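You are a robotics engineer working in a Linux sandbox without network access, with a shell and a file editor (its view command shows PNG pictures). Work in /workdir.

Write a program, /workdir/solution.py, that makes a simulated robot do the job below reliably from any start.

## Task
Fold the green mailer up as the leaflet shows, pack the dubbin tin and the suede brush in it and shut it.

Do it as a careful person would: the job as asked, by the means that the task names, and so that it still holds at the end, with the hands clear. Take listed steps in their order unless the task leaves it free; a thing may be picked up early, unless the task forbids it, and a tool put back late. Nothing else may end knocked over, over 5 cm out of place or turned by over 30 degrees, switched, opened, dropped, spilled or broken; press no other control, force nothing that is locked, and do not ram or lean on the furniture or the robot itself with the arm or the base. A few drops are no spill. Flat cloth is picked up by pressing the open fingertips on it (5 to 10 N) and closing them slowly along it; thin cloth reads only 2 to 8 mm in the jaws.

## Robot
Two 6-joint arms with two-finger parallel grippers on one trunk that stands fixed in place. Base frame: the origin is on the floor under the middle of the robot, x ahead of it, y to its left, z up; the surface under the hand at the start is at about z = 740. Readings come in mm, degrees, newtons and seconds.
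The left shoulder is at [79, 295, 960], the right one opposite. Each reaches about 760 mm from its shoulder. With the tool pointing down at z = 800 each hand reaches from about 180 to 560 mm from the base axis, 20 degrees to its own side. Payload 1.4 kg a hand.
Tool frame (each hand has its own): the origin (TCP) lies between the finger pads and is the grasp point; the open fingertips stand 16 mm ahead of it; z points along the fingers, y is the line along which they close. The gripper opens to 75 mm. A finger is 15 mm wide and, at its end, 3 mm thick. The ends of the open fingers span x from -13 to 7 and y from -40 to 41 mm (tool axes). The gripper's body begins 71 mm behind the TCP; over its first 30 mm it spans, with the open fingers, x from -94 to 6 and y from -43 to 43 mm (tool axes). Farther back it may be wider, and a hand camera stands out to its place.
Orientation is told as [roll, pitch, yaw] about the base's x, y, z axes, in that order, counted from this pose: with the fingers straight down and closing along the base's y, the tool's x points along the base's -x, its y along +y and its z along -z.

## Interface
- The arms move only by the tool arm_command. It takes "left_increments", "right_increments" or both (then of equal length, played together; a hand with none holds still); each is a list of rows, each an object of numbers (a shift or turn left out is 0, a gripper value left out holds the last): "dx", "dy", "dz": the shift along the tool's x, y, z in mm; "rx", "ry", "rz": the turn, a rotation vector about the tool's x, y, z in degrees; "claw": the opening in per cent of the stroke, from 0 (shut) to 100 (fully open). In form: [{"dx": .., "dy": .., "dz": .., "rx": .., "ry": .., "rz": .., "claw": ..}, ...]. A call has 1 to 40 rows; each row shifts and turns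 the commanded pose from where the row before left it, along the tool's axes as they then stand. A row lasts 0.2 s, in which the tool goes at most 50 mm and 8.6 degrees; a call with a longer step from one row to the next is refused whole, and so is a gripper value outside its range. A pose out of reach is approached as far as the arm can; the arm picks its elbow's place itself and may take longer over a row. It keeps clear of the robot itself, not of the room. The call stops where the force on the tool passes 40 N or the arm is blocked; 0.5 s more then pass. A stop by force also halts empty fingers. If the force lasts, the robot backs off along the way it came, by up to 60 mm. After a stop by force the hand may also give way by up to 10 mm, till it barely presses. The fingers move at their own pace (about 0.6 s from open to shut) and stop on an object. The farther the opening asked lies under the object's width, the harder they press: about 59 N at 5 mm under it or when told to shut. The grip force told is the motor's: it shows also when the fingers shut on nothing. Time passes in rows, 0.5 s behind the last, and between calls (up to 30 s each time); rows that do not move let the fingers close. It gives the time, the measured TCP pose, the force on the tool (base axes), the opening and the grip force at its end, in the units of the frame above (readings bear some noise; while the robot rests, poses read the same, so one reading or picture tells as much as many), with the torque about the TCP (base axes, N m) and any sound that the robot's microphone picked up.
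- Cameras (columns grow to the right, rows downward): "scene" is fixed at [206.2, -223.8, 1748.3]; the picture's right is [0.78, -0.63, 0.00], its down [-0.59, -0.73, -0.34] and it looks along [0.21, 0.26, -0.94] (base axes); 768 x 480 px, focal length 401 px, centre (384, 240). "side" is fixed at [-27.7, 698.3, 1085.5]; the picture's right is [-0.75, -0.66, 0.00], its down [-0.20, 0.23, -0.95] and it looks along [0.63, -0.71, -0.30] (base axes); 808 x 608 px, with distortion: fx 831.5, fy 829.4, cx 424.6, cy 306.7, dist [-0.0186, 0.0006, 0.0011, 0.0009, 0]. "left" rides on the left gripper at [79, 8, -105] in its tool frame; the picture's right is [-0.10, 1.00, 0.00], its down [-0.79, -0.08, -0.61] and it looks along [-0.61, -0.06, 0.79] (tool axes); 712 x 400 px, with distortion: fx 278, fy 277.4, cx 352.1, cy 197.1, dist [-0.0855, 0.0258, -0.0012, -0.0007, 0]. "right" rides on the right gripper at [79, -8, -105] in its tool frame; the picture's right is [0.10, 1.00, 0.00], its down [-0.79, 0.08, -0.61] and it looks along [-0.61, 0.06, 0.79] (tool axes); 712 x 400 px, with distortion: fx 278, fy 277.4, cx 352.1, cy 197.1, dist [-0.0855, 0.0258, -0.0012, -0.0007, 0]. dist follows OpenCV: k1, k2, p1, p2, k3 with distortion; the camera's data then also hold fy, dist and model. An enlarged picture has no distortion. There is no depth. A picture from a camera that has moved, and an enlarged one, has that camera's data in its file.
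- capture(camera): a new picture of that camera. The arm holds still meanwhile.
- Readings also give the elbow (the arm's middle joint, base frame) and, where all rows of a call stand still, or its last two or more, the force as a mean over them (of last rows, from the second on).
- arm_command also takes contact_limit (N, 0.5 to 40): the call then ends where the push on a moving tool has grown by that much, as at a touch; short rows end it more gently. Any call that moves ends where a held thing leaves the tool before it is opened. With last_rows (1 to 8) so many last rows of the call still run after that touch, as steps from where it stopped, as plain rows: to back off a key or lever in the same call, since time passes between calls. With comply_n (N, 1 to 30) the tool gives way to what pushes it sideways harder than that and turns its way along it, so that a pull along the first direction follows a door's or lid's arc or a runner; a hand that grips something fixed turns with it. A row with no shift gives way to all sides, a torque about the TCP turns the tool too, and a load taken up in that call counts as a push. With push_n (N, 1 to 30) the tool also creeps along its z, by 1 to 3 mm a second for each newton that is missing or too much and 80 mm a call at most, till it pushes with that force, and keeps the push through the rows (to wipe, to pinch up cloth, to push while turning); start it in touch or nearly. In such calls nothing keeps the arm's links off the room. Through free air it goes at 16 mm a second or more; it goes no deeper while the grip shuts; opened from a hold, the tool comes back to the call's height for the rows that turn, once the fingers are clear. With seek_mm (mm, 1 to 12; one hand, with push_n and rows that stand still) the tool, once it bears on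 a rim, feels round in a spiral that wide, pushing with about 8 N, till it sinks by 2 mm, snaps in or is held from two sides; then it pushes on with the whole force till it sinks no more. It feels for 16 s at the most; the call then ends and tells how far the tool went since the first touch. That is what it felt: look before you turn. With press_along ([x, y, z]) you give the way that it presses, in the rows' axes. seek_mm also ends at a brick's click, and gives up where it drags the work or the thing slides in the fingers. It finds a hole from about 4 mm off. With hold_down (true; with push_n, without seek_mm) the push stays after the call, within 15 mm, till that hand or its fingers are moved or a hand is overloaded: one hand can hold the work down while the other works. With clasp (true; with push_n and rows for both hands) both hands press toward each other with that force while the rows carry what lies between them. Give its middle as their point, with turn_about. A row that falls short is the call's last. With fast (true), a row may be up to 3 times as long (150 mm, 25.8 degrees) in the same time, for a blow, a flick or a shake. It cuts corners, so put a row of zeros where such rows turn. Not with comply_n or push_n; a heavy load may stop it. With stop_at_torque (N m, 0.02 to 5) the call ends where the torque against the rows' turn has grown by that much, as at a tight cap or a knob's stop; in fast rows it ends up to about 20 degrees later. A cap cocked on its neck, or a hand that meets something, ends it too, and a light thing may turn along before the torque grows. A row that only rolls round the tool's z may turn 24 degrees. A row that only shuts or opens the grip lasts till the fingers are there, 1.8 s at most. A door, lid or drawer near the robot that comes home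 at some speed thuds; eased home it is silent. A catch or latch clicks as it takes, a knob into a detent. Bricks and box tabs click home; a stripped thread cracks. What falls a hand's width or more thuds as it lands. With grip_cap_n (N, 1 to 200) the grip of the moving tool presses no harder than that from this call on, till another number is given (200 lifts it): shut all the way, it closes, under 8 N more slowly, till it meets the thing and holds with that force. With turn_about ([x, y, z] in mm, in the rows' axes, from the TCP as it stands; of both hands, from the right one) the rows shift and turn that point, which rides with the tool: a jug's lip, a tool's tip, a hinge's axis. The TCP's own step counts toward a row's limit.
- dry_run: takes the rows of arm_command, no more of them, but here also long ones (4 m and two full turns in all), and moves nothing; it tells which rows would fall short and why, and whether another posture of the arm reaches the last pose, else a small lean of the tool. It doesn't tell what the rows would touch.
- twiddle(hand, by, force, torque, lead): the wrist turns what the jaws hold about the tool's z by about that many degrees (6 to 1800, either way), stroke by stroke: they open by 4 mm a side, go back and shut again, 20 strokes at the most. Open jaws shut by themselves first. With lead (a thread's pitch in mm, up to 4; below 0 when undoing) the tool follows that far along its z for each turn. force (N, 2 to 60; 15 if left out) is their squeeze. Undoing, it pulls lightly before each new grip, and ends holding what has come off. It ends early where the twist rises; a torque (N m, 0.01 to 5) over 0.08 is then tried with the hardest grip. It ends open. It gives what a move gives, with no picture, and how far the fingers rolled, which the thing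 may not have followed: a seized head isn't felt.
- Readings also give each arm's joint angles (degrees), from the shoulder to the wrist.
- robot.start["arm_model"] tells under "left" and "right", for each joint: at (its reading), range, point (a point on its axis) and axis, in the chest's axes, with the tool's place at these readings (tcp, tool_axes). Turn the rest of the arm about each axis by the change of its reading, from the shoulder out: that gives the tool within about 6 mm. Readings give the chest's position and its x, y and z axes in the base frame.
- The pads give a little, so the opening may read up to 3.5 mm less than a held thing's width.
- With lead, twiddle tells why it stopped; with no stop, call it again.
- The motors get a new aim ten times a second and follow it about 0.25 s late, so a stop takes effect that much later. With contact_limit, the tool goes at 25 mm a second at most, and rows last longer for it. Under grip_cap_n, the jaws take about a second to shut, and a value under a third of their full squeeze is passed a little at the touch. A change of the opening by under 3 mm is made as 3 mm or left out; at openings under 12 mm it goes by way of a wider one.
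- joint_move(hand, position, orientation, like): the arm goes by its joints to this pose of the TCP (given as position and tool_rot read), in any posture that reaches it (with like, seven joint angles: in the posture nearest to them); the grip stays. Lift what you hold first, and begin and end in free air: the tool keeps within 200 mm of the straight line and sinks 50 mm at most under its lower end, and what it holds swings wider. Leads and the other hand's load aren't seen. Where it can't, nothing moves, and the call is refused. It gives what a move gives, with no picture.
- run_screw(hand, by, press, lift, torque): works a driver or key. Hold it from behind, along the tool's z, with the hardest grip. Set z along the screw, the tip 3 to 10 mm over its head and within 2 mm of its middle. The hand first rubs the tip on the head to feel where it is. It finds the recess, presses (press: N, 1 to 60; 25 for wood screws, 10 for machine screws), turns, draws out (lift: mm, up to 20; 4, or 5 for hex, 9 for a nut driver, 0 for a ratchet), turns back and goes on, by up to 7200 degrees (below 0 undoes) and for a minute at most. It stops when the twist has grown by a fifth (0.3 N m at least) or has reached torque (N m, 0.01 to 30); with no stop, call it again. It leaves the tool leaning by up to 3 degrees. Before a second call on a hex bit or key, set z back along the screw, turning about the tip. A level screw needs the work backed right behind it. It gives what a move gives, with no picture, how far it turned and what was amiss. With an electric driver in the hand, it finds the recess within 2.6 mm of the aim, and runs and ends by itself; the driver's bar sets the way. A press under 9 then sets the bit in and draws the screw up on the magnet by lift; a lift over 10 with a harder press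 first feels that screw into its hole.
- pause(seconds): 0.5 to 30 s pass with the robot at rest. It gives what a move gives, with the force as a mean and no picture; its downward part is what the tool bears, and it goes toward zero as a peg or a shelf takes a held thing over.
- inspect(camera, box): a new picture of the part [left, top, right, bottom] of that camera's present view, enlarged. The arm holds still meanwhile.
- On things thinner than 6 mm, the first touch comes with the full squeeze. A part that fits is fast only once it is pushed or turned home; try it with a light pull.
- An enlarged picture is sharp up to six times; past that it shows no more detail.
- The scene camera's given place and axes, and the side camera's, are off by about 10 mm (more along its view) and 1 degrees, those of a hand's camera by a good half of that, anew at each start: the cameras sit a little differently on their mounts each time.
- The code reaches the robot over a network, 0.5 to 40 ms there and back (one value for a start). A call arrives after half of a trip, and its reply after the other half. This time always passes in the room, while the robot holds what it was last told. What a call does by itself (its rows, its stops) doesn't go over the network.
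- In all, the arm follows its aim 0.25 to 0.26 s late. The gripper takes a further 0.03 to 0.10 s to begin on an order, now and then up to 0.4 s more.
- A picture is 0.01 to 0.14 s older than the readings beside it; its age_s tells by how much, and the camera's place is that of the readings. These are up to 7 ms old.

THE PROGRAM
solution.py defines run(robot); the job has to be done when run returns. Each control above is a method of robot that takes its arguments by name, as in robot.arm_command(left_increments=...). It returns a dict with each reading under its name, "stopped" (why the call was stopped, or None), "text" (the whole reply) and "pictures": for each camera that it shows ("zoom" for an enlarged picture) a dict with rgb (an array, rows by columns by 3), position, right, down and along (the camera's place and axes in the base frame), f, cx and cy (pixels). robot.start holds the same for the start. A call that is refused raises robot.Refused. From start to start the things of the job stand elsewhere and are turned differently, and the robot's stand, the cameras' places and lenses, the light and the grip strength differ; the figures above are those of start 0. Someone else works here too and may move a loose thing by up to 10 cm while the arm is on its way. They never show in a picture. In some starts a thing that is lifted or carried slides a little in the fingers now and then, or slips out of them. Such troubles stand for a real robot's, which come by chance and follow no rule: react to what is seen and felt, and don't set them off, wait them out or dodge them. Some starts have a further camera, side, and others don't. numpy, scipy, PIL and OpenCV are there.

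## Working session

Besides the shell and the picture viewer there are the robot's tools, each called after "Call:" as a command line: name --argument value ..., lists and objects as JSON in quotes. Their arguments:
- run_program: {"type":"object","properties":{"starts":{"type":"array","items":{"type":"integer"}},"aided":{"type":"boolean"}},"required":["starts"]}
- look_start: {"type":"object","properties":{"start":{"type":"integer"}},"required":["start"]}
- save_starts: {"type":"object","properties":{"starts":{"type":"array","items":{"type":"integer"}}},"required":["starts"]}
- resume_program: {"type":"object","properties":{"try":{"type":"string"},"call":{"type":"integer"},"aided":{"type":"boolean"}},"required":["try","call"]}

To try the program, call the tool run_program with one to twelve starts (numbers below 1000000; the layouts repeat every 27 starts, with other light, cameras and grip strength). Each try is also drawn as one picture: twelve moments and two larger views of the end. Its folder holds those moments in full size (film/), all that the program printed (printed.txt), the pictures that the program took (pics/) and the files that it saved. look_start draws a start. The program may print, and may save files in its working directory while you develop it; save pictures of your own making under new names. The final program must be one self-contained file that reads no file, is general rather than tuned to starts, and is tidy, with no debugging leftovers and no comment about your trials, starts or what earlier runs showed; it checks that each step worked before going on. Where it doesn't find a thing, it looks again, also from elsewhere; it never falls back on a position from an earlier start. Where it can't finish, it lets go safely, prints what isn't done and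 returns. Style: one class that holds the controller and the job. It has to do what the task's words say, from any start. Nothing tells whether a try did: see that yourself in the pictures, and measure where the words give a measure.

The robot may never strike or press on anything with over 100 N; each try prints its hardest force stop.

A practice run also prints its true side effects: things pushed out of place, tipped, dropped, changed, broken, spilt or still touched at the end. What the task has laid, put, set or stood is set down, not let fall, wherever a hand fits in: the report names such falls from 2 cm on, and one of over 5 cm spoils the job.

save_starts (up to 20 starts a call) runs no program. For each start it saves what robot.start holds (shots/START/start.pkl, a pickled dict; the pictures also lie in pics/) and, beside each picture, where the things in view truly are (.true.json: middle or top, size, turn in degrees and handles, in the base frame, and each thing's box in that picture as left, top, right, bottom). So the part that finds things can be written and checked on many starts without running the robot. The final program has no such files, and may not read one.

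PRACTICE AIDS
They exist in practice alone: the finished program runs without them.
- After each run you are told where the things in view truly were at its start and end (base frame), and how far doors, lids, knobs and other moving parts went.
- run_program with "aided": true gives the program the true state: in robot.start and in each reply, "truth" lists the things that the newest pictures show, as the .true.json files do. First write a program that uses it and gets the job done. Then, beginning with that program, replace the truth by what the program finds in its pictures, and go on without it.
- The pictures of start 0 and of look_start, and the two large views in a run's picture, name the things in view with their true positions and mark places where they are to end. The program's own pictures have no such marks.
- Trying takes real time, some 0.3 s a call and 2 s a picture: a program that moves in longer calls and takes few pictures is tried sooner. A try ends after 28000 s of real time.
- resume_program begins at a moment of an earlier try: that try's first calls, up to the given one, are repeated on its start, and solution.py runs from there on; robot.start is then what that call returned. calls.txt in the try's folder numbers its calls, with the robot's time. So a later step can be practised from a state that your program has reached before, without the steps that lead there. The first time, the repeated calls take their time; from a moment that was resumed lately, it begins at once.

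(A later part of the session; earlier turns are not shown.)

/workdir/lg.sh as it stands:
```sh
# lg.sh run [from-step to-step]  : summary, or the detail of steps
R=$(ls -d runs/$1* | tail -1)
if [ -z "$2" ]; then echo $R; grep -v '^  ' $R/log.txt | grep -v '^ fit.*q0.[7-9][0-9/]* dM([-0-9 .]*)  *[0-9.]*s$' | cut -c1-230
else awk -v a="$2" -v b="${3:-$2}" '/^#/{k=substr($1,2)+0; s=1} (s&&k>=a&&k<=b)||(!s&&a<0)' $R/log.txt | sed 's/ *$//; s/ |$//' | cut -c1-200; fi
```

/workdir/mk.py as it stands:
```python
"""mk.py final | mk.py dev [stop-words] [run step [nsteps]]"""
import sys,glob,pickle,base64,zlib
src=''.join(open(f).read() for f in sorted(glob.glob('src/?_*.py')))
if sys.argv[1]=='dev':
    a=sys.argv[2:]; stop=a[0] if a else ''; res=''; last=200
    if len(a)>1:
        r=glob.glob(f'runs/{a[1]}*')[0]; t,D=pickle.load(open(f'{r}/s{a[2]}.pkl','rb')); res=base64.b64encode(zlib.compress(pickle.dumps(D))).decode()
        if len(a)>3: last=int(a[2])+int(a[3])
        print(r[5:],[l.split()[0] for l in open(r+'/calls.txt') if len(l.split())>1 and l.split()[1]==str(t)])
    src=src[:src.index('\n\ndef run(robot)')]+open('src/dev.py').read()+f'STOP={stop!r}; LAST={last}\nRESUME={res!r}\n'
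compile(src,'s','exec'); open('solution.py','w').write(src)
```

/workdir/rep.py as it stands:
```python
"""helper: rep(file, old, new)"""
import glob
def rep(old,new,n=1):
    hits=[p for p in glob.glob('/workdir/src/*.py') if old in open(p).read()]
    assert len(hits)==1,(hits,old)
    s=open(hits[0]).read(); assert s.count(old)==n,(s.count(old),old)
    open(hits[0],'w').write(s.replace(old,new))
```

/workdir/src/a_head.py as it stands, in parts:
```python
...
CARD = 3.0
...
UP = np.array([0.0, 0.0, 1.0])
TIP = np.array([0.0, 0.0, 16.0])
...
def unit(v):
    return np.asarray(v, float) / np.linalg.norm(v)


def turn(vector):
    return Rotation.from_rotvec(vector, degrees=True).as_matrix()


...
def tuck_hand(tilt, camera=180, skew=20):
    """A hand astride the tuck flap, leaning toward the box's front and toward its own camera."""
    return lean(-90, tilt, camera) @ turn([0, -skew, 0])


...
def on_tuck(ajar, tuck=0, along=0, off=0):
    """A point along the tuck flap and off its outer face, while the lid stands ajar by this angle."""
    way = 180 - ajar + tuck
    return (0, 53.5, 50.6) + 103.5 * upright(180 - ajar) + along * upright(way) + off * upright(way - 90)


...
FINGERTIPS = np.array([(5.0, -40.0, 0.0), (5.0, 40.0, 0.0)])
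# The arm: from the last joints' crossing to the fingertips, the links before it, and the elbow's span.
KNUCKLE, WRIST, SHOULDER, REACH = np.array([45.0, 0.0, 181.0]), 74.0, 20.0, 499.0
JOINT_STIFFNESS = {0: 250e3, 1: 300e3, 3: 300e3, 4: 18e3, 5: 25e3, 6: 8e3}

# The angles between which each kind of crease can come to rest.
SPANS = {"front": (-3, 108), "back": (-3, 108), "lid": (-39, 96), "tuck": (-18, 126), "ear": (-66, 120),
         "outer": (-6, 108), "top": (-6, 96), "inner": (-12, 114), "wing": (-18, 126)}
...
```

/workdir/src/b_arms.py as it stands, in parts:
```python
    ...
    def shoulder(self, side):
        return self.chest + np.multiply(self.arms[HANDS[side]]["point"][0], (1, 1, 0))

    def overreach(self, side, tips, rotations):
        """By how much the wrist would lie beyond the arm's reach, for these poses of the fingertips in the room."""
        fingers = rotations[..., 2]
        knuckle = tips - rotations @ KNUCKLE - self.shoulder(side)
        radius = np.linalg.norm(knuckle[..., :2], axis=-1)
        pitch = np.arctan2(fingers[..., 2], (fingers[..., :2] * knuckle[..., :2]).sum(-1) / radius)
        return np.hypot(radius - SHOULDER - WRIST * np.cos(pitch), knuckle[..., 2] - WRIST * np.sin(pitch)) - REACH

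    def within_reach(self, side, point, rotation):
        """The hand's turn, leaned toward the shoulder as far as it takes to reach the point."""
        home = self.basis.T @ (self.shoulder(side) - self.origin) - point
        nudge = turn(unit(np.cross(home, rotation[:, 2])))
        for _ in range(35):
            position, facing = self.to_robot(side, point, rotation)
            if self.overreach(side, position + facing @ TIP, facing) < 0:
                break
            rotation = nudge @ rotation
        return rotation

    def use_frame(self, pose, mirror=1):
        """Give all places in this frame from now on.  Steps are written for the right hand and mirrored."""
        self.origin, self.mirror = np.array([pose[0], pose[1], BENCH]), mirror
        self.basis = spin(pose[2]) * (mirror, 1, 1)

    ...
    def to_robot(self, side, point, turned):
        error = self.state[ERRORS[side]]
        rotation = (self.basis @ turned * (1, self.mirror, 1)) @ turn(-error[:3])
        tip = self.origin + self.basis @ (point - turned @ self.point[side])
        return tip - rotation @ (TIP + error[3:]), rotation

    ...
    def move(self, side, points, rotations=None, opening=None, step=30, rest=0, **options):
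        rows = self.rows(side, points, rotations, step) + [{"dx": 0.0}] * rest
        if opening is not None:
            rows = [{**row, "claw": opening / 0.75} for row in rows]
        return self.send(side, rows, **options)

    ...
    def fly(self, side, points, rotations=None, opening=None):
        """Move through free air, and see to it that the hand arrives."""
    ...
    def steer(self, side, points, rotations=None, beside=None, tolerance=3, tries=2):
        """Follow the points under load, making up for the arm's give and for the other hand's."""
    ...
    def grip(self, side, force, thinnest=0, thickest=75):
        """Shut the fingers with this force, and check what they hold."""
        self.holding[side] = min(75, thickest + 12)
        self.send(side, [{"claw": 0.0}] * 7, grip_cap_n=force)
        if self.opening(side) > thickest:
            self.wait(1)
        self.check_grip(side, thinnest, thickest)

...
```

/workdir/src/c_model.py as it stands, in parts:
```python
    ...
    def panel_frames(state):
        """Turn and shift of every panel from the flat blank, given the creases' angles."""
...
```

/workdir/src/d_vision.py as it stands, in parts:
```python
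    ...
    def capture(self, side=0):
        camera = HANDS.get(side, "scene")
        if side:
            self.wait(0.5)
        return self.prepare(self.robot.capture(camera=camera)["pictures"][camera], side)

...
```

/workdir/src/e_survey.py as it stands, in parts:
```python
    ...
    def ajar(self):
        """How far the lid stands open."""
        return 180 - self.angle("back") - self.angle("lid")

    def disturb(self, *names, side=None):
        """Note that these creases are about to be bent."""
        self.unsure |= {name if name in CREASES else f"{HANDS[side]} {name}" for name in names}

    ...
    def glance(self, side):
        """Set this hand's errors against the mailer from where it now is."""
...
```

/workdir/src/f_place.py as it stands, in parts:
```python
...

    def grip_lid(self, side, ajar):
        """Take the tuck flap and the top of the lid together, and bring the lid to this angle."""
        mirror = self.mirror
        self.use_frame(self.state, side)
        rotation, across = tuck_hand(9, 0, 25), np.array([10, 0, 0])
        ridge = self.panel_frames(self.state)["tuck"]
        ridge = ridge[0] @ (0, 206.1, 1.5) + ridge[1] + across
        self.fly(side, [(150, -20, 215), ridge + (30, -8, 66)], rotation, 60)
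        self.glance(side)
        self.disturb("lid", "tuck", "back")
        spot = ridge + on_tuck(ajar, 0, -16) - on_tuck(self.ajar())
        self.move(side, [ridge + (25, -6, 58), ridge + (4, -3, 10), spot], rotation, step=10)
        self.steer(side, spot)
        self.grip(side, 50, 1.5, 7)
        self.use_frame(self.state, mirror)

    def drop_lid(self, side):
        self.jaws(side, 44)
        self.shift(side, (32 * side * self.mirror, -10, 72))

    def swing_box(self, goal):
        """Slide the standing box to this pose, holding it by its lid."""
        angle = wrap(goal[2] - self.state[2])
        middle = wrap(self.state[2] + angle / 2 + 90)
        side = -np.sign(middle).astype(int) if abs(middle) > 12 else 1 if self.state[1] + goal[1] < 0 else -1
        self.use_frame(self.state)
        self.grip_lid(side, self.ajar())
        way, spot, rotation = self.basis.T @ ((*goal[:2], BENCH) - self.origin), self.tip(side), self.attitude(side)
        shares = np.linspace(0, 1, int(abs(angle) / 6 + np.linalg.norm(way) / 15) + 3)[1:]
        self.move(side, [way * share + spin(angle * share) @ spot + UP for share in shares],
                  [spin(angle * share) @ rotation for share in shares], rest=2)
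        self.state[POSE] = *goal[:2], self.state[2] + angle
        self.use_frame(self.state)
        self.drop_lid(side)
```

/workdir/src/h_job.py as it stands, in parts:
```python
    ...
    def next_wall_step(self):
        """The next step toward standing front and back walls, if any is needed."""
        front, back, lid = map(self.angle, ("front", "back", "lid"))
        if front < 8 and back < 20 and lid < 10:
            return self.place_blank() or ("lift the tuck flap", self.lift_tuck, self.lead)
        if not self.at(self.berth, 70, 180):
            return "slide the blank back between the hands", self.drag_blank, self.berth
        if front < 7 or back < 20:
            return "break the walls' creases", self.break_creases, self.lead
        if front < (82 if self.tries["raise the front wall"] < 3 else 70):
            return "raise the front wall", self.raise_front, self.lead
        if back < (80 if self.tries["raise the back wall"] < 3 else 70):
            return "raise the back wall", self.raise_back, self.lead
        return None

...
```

```bash
cd /workdir && python3 - <<'E'
from rep import rep
old=open('src/b_arms.py').read(); old=old[old.index('    def overreach('):old.index('    def use_frame(')]
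rep(old,'''    def overreach(self, side, tips, rotations):
        """How far these poses of the fingertips in the room lie beyond the elbow's or the wrist's range."""
        fingers = rotations[..., 2]
        knuckle = tips - rotations @ KNUCKLE - self.shoulder(side)
        radius = np.linalg.norm(knuckle[..., :2], axis=-1)
        pitch = np.arctan2(fingers[..., 2], (fingers[..., :2] * knuckle[..., :2]).sum(-1) / radius)
        out, up = radius - SHOULDER - WRIST * np.cos(pitch), knuckle[..., 2] - WRIST * np.sin(pitch)
        span = np.hypot(out, up)
        droop = np.arccos(np.clip((span ** 2 + FOREARM ** 2 - UPPER_ARM ** 2) / (2 * span * FOREARM), -1, 1))
        bend = np.degrees(np.arctan2(up, out) - droop - pitch)
        return np.maximum(span - REACH, 2 * np.maximum(bend - WRIST_RANGE[1], WRIST_RANGE[0] - bend))

    def within_reach(self, side, point, rotation):
        """The hand's turn, leaned to or from the shoulder as far as it takes to reach the point."""
        home = self.basis.T @ (self.shoulder(side) - self.origin) - point
        axis = unit(np.cross(UP, home))
        for angle in sorted(range(-30, 41), key=abs):
            position, facing = self.to_robot(side, point, turn(axis * angle) @ rotation)
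            if self.overreach(side, position + facing @ TIP, facing) < 0:
                return turn(axis * angle) @ rotation
        return rotation

''')
rep('''# The arm: from the last joints' crossing to the fingertips, the links before it, and the elbow's span.
KNUCKLE, WRIST, SHOULDER, REACH = np.array([45.0, 0.0, 181.0]), 74.0, 20.0, 499.0
''','''# The arm's links from the shoulder out, and from the last joints' crossing to the fingertips (tool axes).
SHOULDER, UPPER_ARM, FOREARM, WRIST, KNUCKLE = 20.0, 264.0, 252.0, 74.0, np.array([45.0, 0.0, 181.0])
REACH, WRIST_RANGE = 504.0, (-69.0, 97.0)
''')
E
python3 mk.py dev 'ears'
```

```text
(no output)
```

Call:
run_program --starts '[1]' --aided true

```text
start 1: the program ran to its end; ended at 543 s after 307 calls; force stops 0; side effects: none; picture: runs/071_start1/film.png
truly, at the start (base frame, mm): green mailer middle [440.0, 87.0, 741.0], turned -177.0 degrees; dubbin tin middle [496.0, 318.0, 750.0], turned -97.0 degrees; green mailer inside top [440.0, 83.0, 743.0], turned -177.0 degrees; suede brush middle [582.0, -161.0, 752.0], turned -90.0 degrees; boot stud middle [458.0, -550.0, 870.0], turned -90.0 degrees; scrap tray middle [410.0, -415.0, 752.0], turned -90.0 degrees; worn stud middle [502.0, -550.0, 866.0], turned -90.0 degrees; green mailer tuck flap middle [453.0, -140.0, 741.0], turned to -0.0 degrees (shut 90.0, open 0.0); green mailer right lid wing middle [355.0, -74.0, 741.0], turned to 0.0 degrees (shut 90.0, open 0.0); green mailer right front ear middle [328.0, 157.0, 741.0], turned to -0.0 degrees (shut 90.0, open 0.0); green mailer lid middle [449.0, -67.0, 741.0], turned to -0.0 degrees (shut 90.0, open 0.0)
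truly, at the end (base frame, mm): green mailer middle [430.0, 63.0, 741.0], turned -174.0 degrees; dubbin tin middle [496.0, 318.0, 750.0], turned -97.0 degrees; green mailer inside top [431.0, 59.0, 743.0], turned -174.0 degrees; suede brush middle [624.0, -192.0, 752.0], turned -163.0 degrees; boot stud middle [458.0, -550.0, 870.0], turned -90.0 degrees; scrap tray middle [410.0, -415.0, 752.0], turned -90.0 degrees; worn stud middle [502.0, -550.0, 866.0], turned -90.0 degrees; green mailer right front ear middle [322.0, 125.0, 762.0], turned to -45.1 degrees (shut 90.0, open 0.0); green mailer tuck flap middle [449.0, -112.0, 839.0], turned to -6.6 degrees (shut 90.0, open 0.0); green mailer front wall middle [425.0, 120.0, 765.0], turned to 81.4 degrees (shut 90.0, open 0.0); green mailer right lid wing middle [348.0, -57.0, 812.0], turned to 0.0 degrees (shut 90.0, open 0.0); green mailer left front ear middle [524.0, 146.0, 762.0], turned to -44.4 degrees (shut 90.0, open 0.0); green mailer lid middle [442.0, -46.0, 811.0], turned to -56.0 degrees (shut 90.0, open 0.0); green mailer right outer wall middle [318.0, 51.0, 742.0], turned to 0.4 degrees (shut 90.0, open 0.0); green mailer right wall top middle [290.0, 48.0, 742.0], turned to -0.0 degrees (shut 90.0, open 0.0); green mailer right inner wall middle [263.0, 45.0, 742.0], turned to -0.0 degrees (shut 90.0, open 0.0)
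truly, parts that move: green mailer tuck flap turns from 90 (shut) to 0 (open) degrees: -0 at the start, -24.5 to 11.4 on the way, -6.6 at the end; green mailer right lid wing turns from 90 (shut) to 0 (open) degrees: 0 at the start, 0 to 0 on the way, 0 at the end; green mailer right front ear turns from 90 (shut) to 0 (open) degrees: -0 at the start, -78.9 to -0 on the way, -45.1 at the end; green mailer lid turns from 90 (shut) to 0 (open) degrees: -0 at the start, -61.4 to 49.5 on the way, -56 at the end; green mailer front wall turns from 90 (shut) to 0 (open) degrees: 0 at the start, 0 to 161.1 on the way, 81.4 at the end; green mailer right outer wall turns from 90 (shut) to 0 (open) degrees: -0 at the start, -0 to 3.4 on the way, 0.4 at the end; green mailer right wall top turns from 90 (shut) to 0 (open) degrees: 0 at the start, 0 to 0 on the way, -0 at the end; green mailer right inner wall turns from 90 (shut) to 0 (open) degrees: 0 at the start, 0 to 0 on the way, -0 at the end
```

```bash
cd /workdir && sh lg.sh 071
```

```text
runs/071_start1
BEARINGS edge 244.0 end 428.0 hub [420.  32.] desk [420.  32.] berth [420.  41. 180.] mount [ 4.8  0.  -0.2] [ 0.3 -5.1  2.4] err [ 0.7  0.2 -3.1  0.4  1.3  1.9 -0.4 -1.8  2.7  0.3  0.9  2.3]
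#0 t24.1 [M=440,87,-177] -> set the brush aside
#1 t56.4 [M=440,87,-177] -> slide the blank between the hands
#2 t78.0 [M=433,46,-175] -> lift the tuck flap
#3 t121.8 [lid=18 M=433,47,-175] -> break the walls' creases
 fit14 scene q0.79/319 dM(-0 2 0.1)  OFF F:17/20 1.1s
#4 t191.5 [F=20 B=31 lid=30 tk=-5 M=429,62,-175] -> raise the front wall
#5 t243.4 [F=87 B=31 lid=30 tk=-5 lfe=-13 rfe=-13 M=429,59,-175] -> raise the back wall
#6 t291.7 [F=76 B=86 lid=-4 tk=-6 lfe=-13 lbe=-13 rfe=-13 rbe=-13 M=428,61,-175] -> raise the front wall
!! raise the front wall: the mailer is not where it was
 fit23 scene q0.70/273 dM(1 -0 0.4)  OFF lid:-3/-36 0.3s
#7 t321.5 [F=76 B=80 lid=-36 tk=-8 lfe=-13 lbe=-13 rfe=-13 rbe=-13 M=428,127,-176] -> slide the blank back between the hands
 fit25 scene q0.66/273 dM(1 1 -0.0)  OFF lid:-3/-33 0.4s
#8 t342.2 [F=76 B=76 lid=-33 tk=-8 lfe=-13 lbe=-13 rfe=-13 rbe=-13 M=431,48,-174] -> raise the front wall
 fit28 scene q0.90/357 dM(-0 0 0.0)  OFF lid:-41/-37 rfe:-21/-45 1.4s
#9 t396.0 [F=96 B=63 lid=-37 tk=-8 lfe=-45 lbe=-10 lw=-2 rfe=-45 rbe=-10 M=432,43,-174] -> raise the back wall
 fit31 scene q0.87/319 dM(0 -0 0.2)  OFF rfe:-22/-45 lbe:-23/-43 1.6s
#10 t445.9 [F=81 B=91 lid=-46 tk=-7 lfe=-44 lbe=-43 rfe=-45 rbe=-43 M=431,47,-173] -> turn the box to face the robot
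!! turn the box to face the robot: the right hand does not hold what it should
 fit33 scene q0.86/347 dM(1 -0 0.3)  OFF rfe:-22/-45 lbe:-23/-43 0.8s
#11 t464.8 [F=81 B=84 lid=-48 tk=-7 lfe=-44 lbe=-43 rfe=-45 rbe=-43 M=431,47,-173] -> turn the box to face the robot
!! turn the box to face the robot: the right hand does not hold what it should
 fit35 scene q0.86/354 dM(1 0 0.4)  OFF rfe:-22/-45 lbe:-24/-43 0.9s
#12 t483.9 [F=81 B=83 lid=-53 tk=-7 lfe=-44 lbe=-43 rfe=-45 rbe=-43 M=431,47,-173] -> turn the box to face the robot
!! turn the box to face the robot: the right hand does not hold what it should
 fit37 scene q0.86/357 dM(1 0 0.5)  OFF rfe:-22/-45 lbe:-29/-43 0.8s
#13 t502.2 [F=81 B=82 lid=-56 tk=-7 lfe=-44 lbe=-43 rfe=-45 rbe=-43 M=431,48,-173] -> turn the box to face the robot
!! turn the box to face the robot: the right hand does not hold what it should
 fit39 scene q0.83/384 dM(1 -0 0.2)  OFF rfe:-22/-45 0.8s
#14 t523.8 [F=81 B=81 lid=-56 tk=-7 lfe=-44 lbe=-38 rfe=-45 rbe=-40 M=430,58,-174] -> turn the box to face the robot
!! turn the box to face the robot: the right hand does not hold what it should
 fit41 scene q0.83/393 dM(1 -0 0.1)  OFF rfe:-22/-45 1.0s
#15 t543.3 [F=81 B=80 lid=-56 tk=-7 lfe=-44 lbe=-38 rfe=-45 rbe=-39 M=430,63,-174] -> turn the box to face the robot
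!! Not done: could not turn the box to face the robot (5 tries were not enough); the steps after that are left undone.
END t543 calls 307 wall 449
```

```bash
cd /workdir && sh lg.sh 071 0 0 | grep -v retire; sh lg.sh 071 4 6 | grep -v retire
```

```text
#0 t24.1 [M=440,87,-177] -> set the brush aside
  [30] r take.fly (-5 -27 77) e(5 2 -2) F(-4 0 1) o75
  [31] r take.fly (-4 -27 77) e(4 2 -2) F(-1 -2 0) o75
  [32] r take.fly (4 -24 75) e(-4 -1 0) F(-5 0 0) o75
  [34] r take.fly (0 -25 72) e(0 0 3) F(-2 0 0) o75
  find brush right c1.62 [ 583. -164.   88.] true [582.0, -161.0, 752.0] -90.0 0
  [36] r take.fly (0 3 42) e(0 1 0) F(-5 0 0) o75
  [38] r take (-1 4 10) e(1 0 0) F(0 0 1) o75
  [42] r take.grip (1 5 9) e(-1 -1 1) F(-4 0 0) o33
  [43] r take (2 5 35) e(-2 -1 7) F(0 -1 -3) o33
  [46] r  (-2 0 36) e(2 4 6) F(-1 -2 0) o33
  [48] r  (-2 0 22) e(2 4 2) F(0 -2 0) o33
  [50] r set_down (-3 7 6) e(0 0 0) F(1 2 2) o33 |  stopped in row 9 (right hand): the force
  [51] r jaws (-3 6 6) e(0 0 0) F(1 2 0) o75
  [52] r  (-1 -6 75) e(-2 -2 1) F(0 4 0) o75
 fit6 scene q0.84/400 dM(-0 1 0.5)   0.4s
  find brush scene c1.61 [ 624. -190.   16.] true [624.0, -192.0, 752.0] -163.0 0
#4 t191.5 [F=20 B=31 lid=30 tk=-5 M=429,62,-175] -> raise the front wall
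  [196] l fly (26 -124 70) e(-1 4 0) F(0 0 2) o0
  fit15 left q0.72/109 dM(1 1 0.1) [-0.9 -1.2  3.2  0.1  5.2  0.3] OFF F:17/20 0.2s
  [199] l touch.fly (27 -117 12) e(-2 0 0) F(1 0 1) o0
  [201] l touch (28 -117 0) e(0 0 0) F(-2 -3 0) o0 |  stopped in row 7 (left hand): the force
  [205] r fly (3 20 83) e(-3 0 -3) F(1 1 1) o0
  [206] r fly (3 20 83) e(-3 0 -3) F(1 1 0) o0
  [208] r fly (-1 20 79) e(1 0 1) F(4 1 0) o0
  fit16 right q0.68/72 dM(0 3 -0.2) [ 0.   0.2 -2.8 -1.9 -1.9  6. ]  0.2s
  [210] r pin.touch.fly (0 20 16) e(0 0 -1) F(0 0 1) o0
  [213] r pin.touch (-1 19 1) e(0 0 0) F(-3 0 2) o0 |  stopped in row 9 (right hand): the force
  [215] r pin (1 20 -3) e(5 15 -14) F(-2 3 17) o0
  [220] l sweep_wall (29 -28 17) e(-4 15 -5) F(-1 -15 21) o0 | F=144 lfe=-18 lo=0 rfe=-18 ro=0
  [222] l sweep_wall (28 -28 18) e(-3 14 -6) F(-3 -10 9) o0 | F=146 lfe=-28 rfe=-28
  wait 8
  [232] l sweep_wall (21 -125 66) e(4 1 -4) F(-2 -1 -1) o0 | F=87 lfe=-13 rfe=-13
  [234] r lift (5 42 93) e(0 3 10) F(0 -1 -2) o0 | M=429,59,-175
 fit17 scene q0.85/372 dM(-0 3 0.1)   2.0s
#5 t243.4 [F=87 B=31 lid=30 tk=-5 lfe=-13 rfe=-13 M=429,59,-175] -> raise the back wall
  [249] l fly (0 -20 83) e(0 2 -3) F(0 -1 1) o0
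  [250] l fly (0 -20 83) e(0 2 -3) F(-1 0 2) o0
  fit18 left q0.86/111 dM(-1 3 -0.2) [-0.8 -0.9  3.2 -2.5  5.1  0.3]  0.1s
  [253] l pin.touch.fly (-2 -17 16) e(2 -1 -1) F(1 -1 1) o0
  [255] l pin.touch (1 -18 3) e(0 0 0) F(2 -2 1) o0 | F=85 B=30 stopped in row 8 (left hand): the force
  [257] l pin (1 -19 0) e(2 -11 -10) F(-2 -3 15) o0 | F=76
  [261] r fly (1 183 47) e(-1 -3 -2) F(0 1 1) o0
  fit19 right q0.60/32 dM(-0 3 -0.1) [ 1.4  0.  -2.7 -1.4 -9.1  6. ] OFF F:87/76 0.2s
  [268] r sweep_wall (3 18 23) e(-3 -5 -11) F(1 8 14) o0 | B=141 lid=-26 tk=-6 lbe=-11 rbe=-11
  [270] r sweep_wall (3 16 20) e(-3 -2 -8) F(1 9 14) o0 | B=145 lid=-33 lbe=-25 lw=-1 rbe=-25
  wait 8 | B=147 lid=-35 lbe=-28 rbe=-28 M=429,60,-175
  [280] r sweep_wall (-3 121 58) e(3 3 4) F(-3 -1 0) o0 | B=86 lid=-4 lbe=-13 rbe=-13 M=429,59,-175
  [281] r  (-2 204 68) e(2 -4 2) F(3 -1 1) o0
  [283] l lift (3 -49 86) e(0 0 4) F(1 0 -1) o0 | M=428,61,-175
 fit20 scene q0.86/273 dM(0 1 -0.1)   1.9s
#6 t291.7 [F=76 B=86 lid=-4 tk=-6 lfe=-13 lbe=-13 rfe=-13 rbe=-13 M=428,61,-175] -> raise the front wall
  [297] l fly (25 -122 69) e(0 2 1) F(1 0 0) o0
  fit21 left q0.80/126 dM(1 -0 -0.2) [-1.2 -0.6  3.4 -0.6  3.6 -2.7]  0.2s
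  [300] l touch.fly (25 -117 13) e(0 0 -1) F(0 0 1) o0
  [302] l touch (26 -117 2) e(0 0 0) F(-1 -3 -1) o0 |  stopped in row 6 (left hand): the force
  [306] r fly (2 24 82) e(-2 -4 -2) F(-4 1 5) o0 | B=95 lid=-45 tk=-8 M=428,126,-176,t6
  [307] r fly (2 24 82) e(-2 -4 -2) F(-3 0 5) o0
  [308] r fly (0 18 76) e(0 2 4) F(-4 -1 -1) o0 | B=81 lid=-37 ro=1 M=428,127,-176,t6
  [310] r fly (-3 18 81) e(3 2 -1) F(-1 -1 0) o0
  fit22 right q0.20/28 dM(1 -66 0.8) [ 1.4 -0.  -2.7 -0.8 -9.5  5.8] OFF B:86/81 lid:-3/-37 0.1s
!! raise the front wall: the mailer is not where it was
 fit23 scene q0.70/273 dM(1 -0 0.4)  OFF lid:-3/-36 0.3s
```

```bash
cd /workdir
python3 - <<'E'
from rep import rep
rep('''        if front < (82 if self.tries["raise the front wall"] < 3 else 70):
            return "raise the front wall", self.raise_front, self.lead
        if back < (80 if self.tries["raise the back wall"] < 3 else 70):''','''        if back < 55 and front < (83 if self.tries["raise the front wall"] < 3 else 65):
            return "raise the front wall", self.raise_front, self.lead
        if back < (80 if self.tries["raise the back wall"] < 2 else 65):''')
rep('"lid": (-39, 96)','"lid": (-60, 96)')
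old=open('src/f_place.py').read(); old=old[old.index('    def grip_lid('):old.index('    def drop_lid(')]
rep(old,'''    def grip_lid(self, side, ajar):
        """Take the tuck flap and the top of the lid together, and bring the lid to this angle."""
        def spot(along):
            turned, shift = self.panel_frames(self.state)["lid"]
            return turned @ (10, 206.1 + along, CARD / 2) + shift

        mirror = self.mirror
        self.use_frame(self.state, side)
        rotation = tuck_hand(np.clip(99 - self.ajar(), -15, 40), 0, 25)
        self.fly(side, [(150, spot(0)[1] - 70, 215), spot(66) + (30, -6, 0)], rotation, 60)
        self.glance(side)
        self.disturb("lid", "tuck", "back")
        self.move(side, [spot(58) + (25, -4, 0), spot(10) + (4, -3, 0), spot(-16)], rotation, step=10)
        self.steer(side, spot(-16) + on_tuck(ajar, 0, -16) - on_tuck(self.ajar(), 0, -16), tuck_hand(9, 0, 25))
        self.grip(side, 50, 1.5, 7)
        self.use_frame(self.state, mirror)

''')
rep("self.grip_lid(side, self.ajar())","self.grip_lid(side, 88)")
E
python3 mk.py dev 'curl' 071 6
```

```text
071_start1 ['166', '167']
```

```bash
cd /workdir && sed -n 163,169p runs/071_start1/calls.txt
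```

```text
163 287.5 s joint_move
164 288.6 s arm_command
165 290.9 s arm_command
166 291.7 s joint_move
167 291.7 s inspect
168 297.0 s arm_command
169 298.1 s pause
```

Call:
resume_program --try "071_start1" --call 167 --aided true

```text
start 1: the program ran to its end; ended at 548 s after 143 calls; force stops 0; side effects: none; picture: runs/072_start1/film.png
truly, at the start (base frame, mm): green mailer middle [440.0, 87.0, 741.0], turned -177.0 degrees; dubbin tin middle [496.0, 318.0, 750.0], turned -97.0 degrees; green mailer inside top [440.0, 83.0, 743.0], turned -177.0 degrees; suede brush middle [582.0, -161.0, 752.0], turned -90.0 degrees; boot stud middle [458.0, -550.0, 870.0], turned -90.0 degrees; scrap tray middle [410.0, -415.0, 752.0], turned -90.0 degrees; worn stud middle [502.0, -550.0, 866.0], turned -90.0 degrees; green mailer tuck flap middle [453.0, -140.0, 741.0], turned to -0.0 degrees (shut 90.0, open 0.0); green mailer right lid wing middle [355.0, -74.0, 741.0], turned to 0.0 degrees (shut 90.0, open 0.0); green mailer right front ear middle [328.0, 157.0, 741.0], turned to -0.0 degrees (shut 90.0, open 0.0); green mailer lid middle [449.0, -67.0, 741.0], turned to -0.0 degrees (shut 90.0, open 0.0)
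truly, at the end (base frame, mm): green mailer middle [381.0, 47.0, 741.0], turned -88.0 degrees; dubbin tin middle [496.0, 318.0, 750.0], turned -97.0 degrees; green mailer inside top [385.0, 47.0, 743.0], turned -88.0 degrees; suede brush middle [624.0, -192.0, 752.0], turned -163.0 degrees; boot stud middle [458.0, -550.0, 870.0], turned -90.0 degrees; scrap tray middle [410.0, -415.0, 752.0], turned -90.0 degrees; worn stud middle [502.0, -550.0, 866.0], turned -90.0 degrees; green mailer left inner wall middle [376.0, 215.0, 742.0], turned to -0.0 degrees (shut 90.0, open 0.0); green mailer left wall top middle [377.0, 187.0, 742.0], turned to -0.0 degrees (shut 90.0, open 0.0); green mailer left front ear middle [314.0, 152.0, 763.0], turned to -12.6 degrees (shut 90.0, open 0.0); green mailer left lid wing middle [460.0, 144.0, 840.0], turned to -0.9 degrees (shut 90.0, open 0.0); green mailer left outer wall middle [377.0, 160.0, 742.0], turned to 0.0 degrees (shut 90.0, open 0.0); green mailer left back ear middle [442.0, 156.0, 763.0], turned to -12.6 degrees (shut 90.0, open 0.0); green mailer right inner wall middle [386.0, -121.0, 742.0], turned to 0.0 degrees (shut 90.0, open 0.0); green mailer right wall top middle [385.0, -94.0, 742.0], turned to 0.1 degrees (shut 90.0, open 0.0); green mailer tuck flap middle [486.0, 50.0, 907.0], turned to -8.4 degrees (shut 90.0, open 0.0)
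truly, parts that move: green mailer tuck flap turns from 90 (shut) to 0 (open) degrees: -0 at the start, -24.5 to 11.4 on the way, -8.4 at the end; green mailer right lid wing turns from 90 (shut) to 0 (open) degrees: 0 at the start, 0 to 0 on the way, 0 at the end; green mailer right front ear turns from 90 (shut) to 0 (open) degrees: -0 at the start, -27.9 to 157.1 on the way, 79.2 at the end; green mailer lid turns from 90 (shut) to 0 (open) degrees: -0 at the start, -35 to 49.5 on the way, -1.3 at the end; green mailer front wall turns from 90 (shut) to 0 (open) degrees: 0 at the start, 0 to 146.5 on the way, 77.8 at the end; green mailer right outer wall turns from 90 (shut) to 0 (open) degrees: -0 at the start, -0 to 3.4 on the way, 0 at the end; green mailer right wall top turns from 90 (shut) to 0 (open) degrees: 0 at the start, 0 to 0.1 on the way, 0.1 at the end; green mailer right inner wall turns from 90 (shut) to 0 (open) degrees: 0 at the start, 0 to 0 on the way, 0 at the end
```

```bash
cd /workdir && sh lg.sh 072
```

```text
runs/072_start1
#6 t291.7 [F=76 lid=-4 tk=-6 lfe=-13 rfe=-13 M=428,61,-175] -> turn the box to face the robot
#7 t315.4 [F=76 B=87 lid=2 tk=-5 lfe=-13 lbe=-13 rfe=-13 rbe=-13 M=437,35,-91] -> fold the right ears in
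#8 t388.3 [F=78 B=74 tk=-8 lfe=-13 lbe=-13 rfe=92 rbe=92 M=391,61,-88] -> fold the left ears in
!! fold the left ears in: the left hand fell short
#9 t422.5 [F=78 B=74 tk=-8 lfe=-13 lbe=-13 rfe=86 rbe=92 M=389,59,-88] -> fold the left ears in
!! fold the left ears in: the left hand fell short
#10 t456.1 [F=78 B=75 tk=-8 lfe=-13 lbe=-13 rfe=79 rbe=92 M=386,53,-88] -> fold the left ears in
!! fold the left ears in: the left hand fell short
#11 t486.8 [F=78 B=75 tk=-8 lfe=-13 lbe=-13 rfe=79 rbe=92 M=384,51,-88] -> fold the left ears in
!! fold the left ears in: the left hand fell short
#12 t517.5 [F=78 B=75 tk=-8 lfe=-13 lbe=-13 rfe=79 rbe=92 M=383,49,-88] -> fold the left ears in
!! fold the left ears in: the left hand fell short
#13 t548.1 [F=78 B=75 tk=-8 lfe=-13 lbe=-13 rfe=79 rbe=92 M=381,47,-88] -> fold the left ears in
!! Not done: could not fold the left ears in (5 tries were not enough); the steps after that are left undone.
END t548 calls 143 wall 190
```

```bash
cd /workdir && sh lg.sh 072 6 8 | grep -v retire
```

```text
#6 t291.7 [F=76 lid=-4 tk=-6 lfe=-13 rfe=-13 M=428,61,-175] -> turn the box to face the robot
  [296] r grip_lid.fly (43 76 218) e(-3 -2 0) F(2 2 0) o60 | F=76 B=86 lid=-4 tk=-6 lfe=-13 lbe=-13 lw=-1 rfe=-13 rbe=-13 M=428,61,-175
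  fit21 right q0.93/113 dM(1 -2 -0.4) [ 0.4  0.4 -2.9  0.2 -3.6  7.7]  0.1s
  [300] r grip_lid (12 72 139) e(-2 -3 -2) F(0 0 1) o60
  [301] r grip_lid.steer (5 47 138) e(3 5 -1) F(2 3 -1) o60 | B=87 lid=-1
  [302] r grip_lid.steer (16 60 134) e(-4 -2 3) F(-2 -2 0) o60 | B=86
  [304] r grip_lid.grip (15 60 134) e(-3 -1 2) F(-2 -2 0) o2 | B=92 lid=6 tk=-3 M=431,36,-174,t1
  [309] r  (-49 47 137) e(1 0 -2) F(4 1 0) o2 | B=91 lid=5 ro=1 M=439,37,-91,t3
  [310] r drop_lid.jaws (15 61 138) e(0 -1 -3) F(-1 0 1) o44 | B=89 lid=3 tk=-5 M=437,35,-91
  [311] r drop_lid (45 53 204) e(2 -3 3) F(0 0 -1) o44 | B=87 lid=2
 fit22 scene q0.75/316 dM(0 1 -0.5)   1.1s
#7 t315.4 [F=76 B=87 lid=2 tk=-5 lfe=-13 lbe=-13 rfe=-13 rbe=-13 M=437,35,-91] -> fold the right ears in
  [321] l hold_base.fly (67 -3 112) e(0 3 -2) F(1 -3 0) o0
  [323] l hold_base.fly (67 -3 112) e(0 3 -2) F(0 -3 0) o0
  [324] l hold_base.fly (66 1 110) e(1 -1 0) F(1 -1 0) o0
  fit23 left q0.89/126 dM(0 1 -0.6) [-1.4  0.2  3.8 -2.8  2.5  2.5]  0.1s
  [326] l hold_base (52 1 61) e(-2 -1 -1) F(0 0 2) o0
  [327] l hold_base.pin. (39 11 17) e(3 -11 -2) F(0 -1 2) o0 | B=86 tk=-6 M=437,34,-91
  [329] l hold_base.pin. (39 11 17) e(3 -11 -2) F(1 -1 2) o0
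  [330] l hold_base.pin. (39 7 17) e(3 -7 -2) F(0 0 1) o0 | B=87
  [331] l hold_base.pin. (40 2 17) e(2 -2 -2) F(0 2 1) o0 | B=88
  [333] l hold_base.pin. (33 22 14) e(0 0 0) F(0 2 0) o0 | lid=1 tk=-10 stopped in row 7 (left hand): the force
  [336] l hold_base.pin. (30 24 5) e(12 -24 -16) F(-1 0 2) o0 | B=92
  [341] l hold_base.pin (41 5 -5) e(21 -40 -14) F(-5 6 19) o0 | B=85 lid=0 ro=0 M=428,40,-91
  [344] r fly (170 -51 91) e(0 1 -1) F(0 0 1) o0
  fit24 right q0.85/173 dM(7 -1 -1.6) [-0.   0.4 -1.6 -6.6 -0.4  2.1] OFF lid:4/0 0.1s
  [347] r fly (117 -94 19) e(1 2 -2) F(1 -1 2) o0 | M=427,40,-91
  [350] r  (56 -37 22) e(-2 1 -1) F(1 1 2) o0 | F=78 rfe=156
  wait 6 | rfe=157 rbe=-12
  [358] r  (135 -13 25) e(0 -2 0) F(0 0 -2) o0 | rfe=92
  [361] r fly (117 91 16) e(-1 5 1) F(0 -2 1) o0
  [362] r fly (117 91 15) e(-1 5 2) F(1 -3 2) o0
  [364] r fly (116 97 17) e(0 -1 0) F(0 -2 2) o0
  [367] r  (53 40 25) e(2 -5 -4) F(1 -2 1) o0 | B=74 rbe=156
  wait 6
  [375] r  (136 16 30) e(-1 -6 0) F(-1 1 -1) o0 | rbe=92
  [376] r  (180 7 71) e(0 -7 -1) F(0 1 -2) o0
  [378] l free_base.lift (-80 -58 44) e(10 25 37) F(1 0 -1) o0 | lid=-1 M=391,61,-88
  [380] l free_base (-193 -17 160) e(3 -3 0) F(0 -1 0) o0 | tk=-8
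 fit25 scene q0.97/282 dM(1 1 -0.3)   1.3s
#8 t388.3 [F=78 B=74 tk=-8 lfe=-13 lbe=-13 rfe=92 rbe=92 M=391,61,-88] -> fold the left ears in
  [394] r hold_base.fly (69 -4 109) e(-2 4 1) F(2 -3 1) o0
  [396] r hold_base.fly (69 -4 109) e(-2 4 1) F(2 -2 0) o0
  [397] r hold_base.fly (64 4 111) e(3 -4 -1) F(3 -3 -1) o0
  [398] r hold_base.fly (66 1 109) e(1 -1 1) F(0 3 1) o0
  fit26 right q0.91/172 dM(-0 3 -0.8) [ 0.1  0.7 -2.2  0.3  1.1  3.9]  0.1s
  [400] r hold_base (52 -5 59) e(-2 5 1) F(1 0 1) o0
  [402] r hold_base.pin. (42 0 17) e(0 0 -2) F(0 -1 1) o0
  [404] r hold_base.pin. (43 -1 5) e(0 0 0) F(2 -2 1) o0 |  stopped in row 7 (right hand): the force
  [406] r hold_base.pin (46 -3 2) e(18 -18 -15) F(2 -1 20) o0
  [409] l fly (173 -52 90) e(-3 2 0) F(0 0 0) o0
  fit27 left q0.93/165 dM(-1 1 -0.6) [-0.9  0.3  3.7 -2.8  2.4  0.7]  0.1s
  [412] l fly (152 -96 59) e(0 0 0) F(0 0 2) o0 |    SHORT row 4 (row 4: the arm would meet the robot's body; short by 27.0 mm and 0.0 degrees)
!! fold the left ears in: the left hand fell short
 fit28 scene q0.98/300 dM(0 1 -0.5)   1.7s
```

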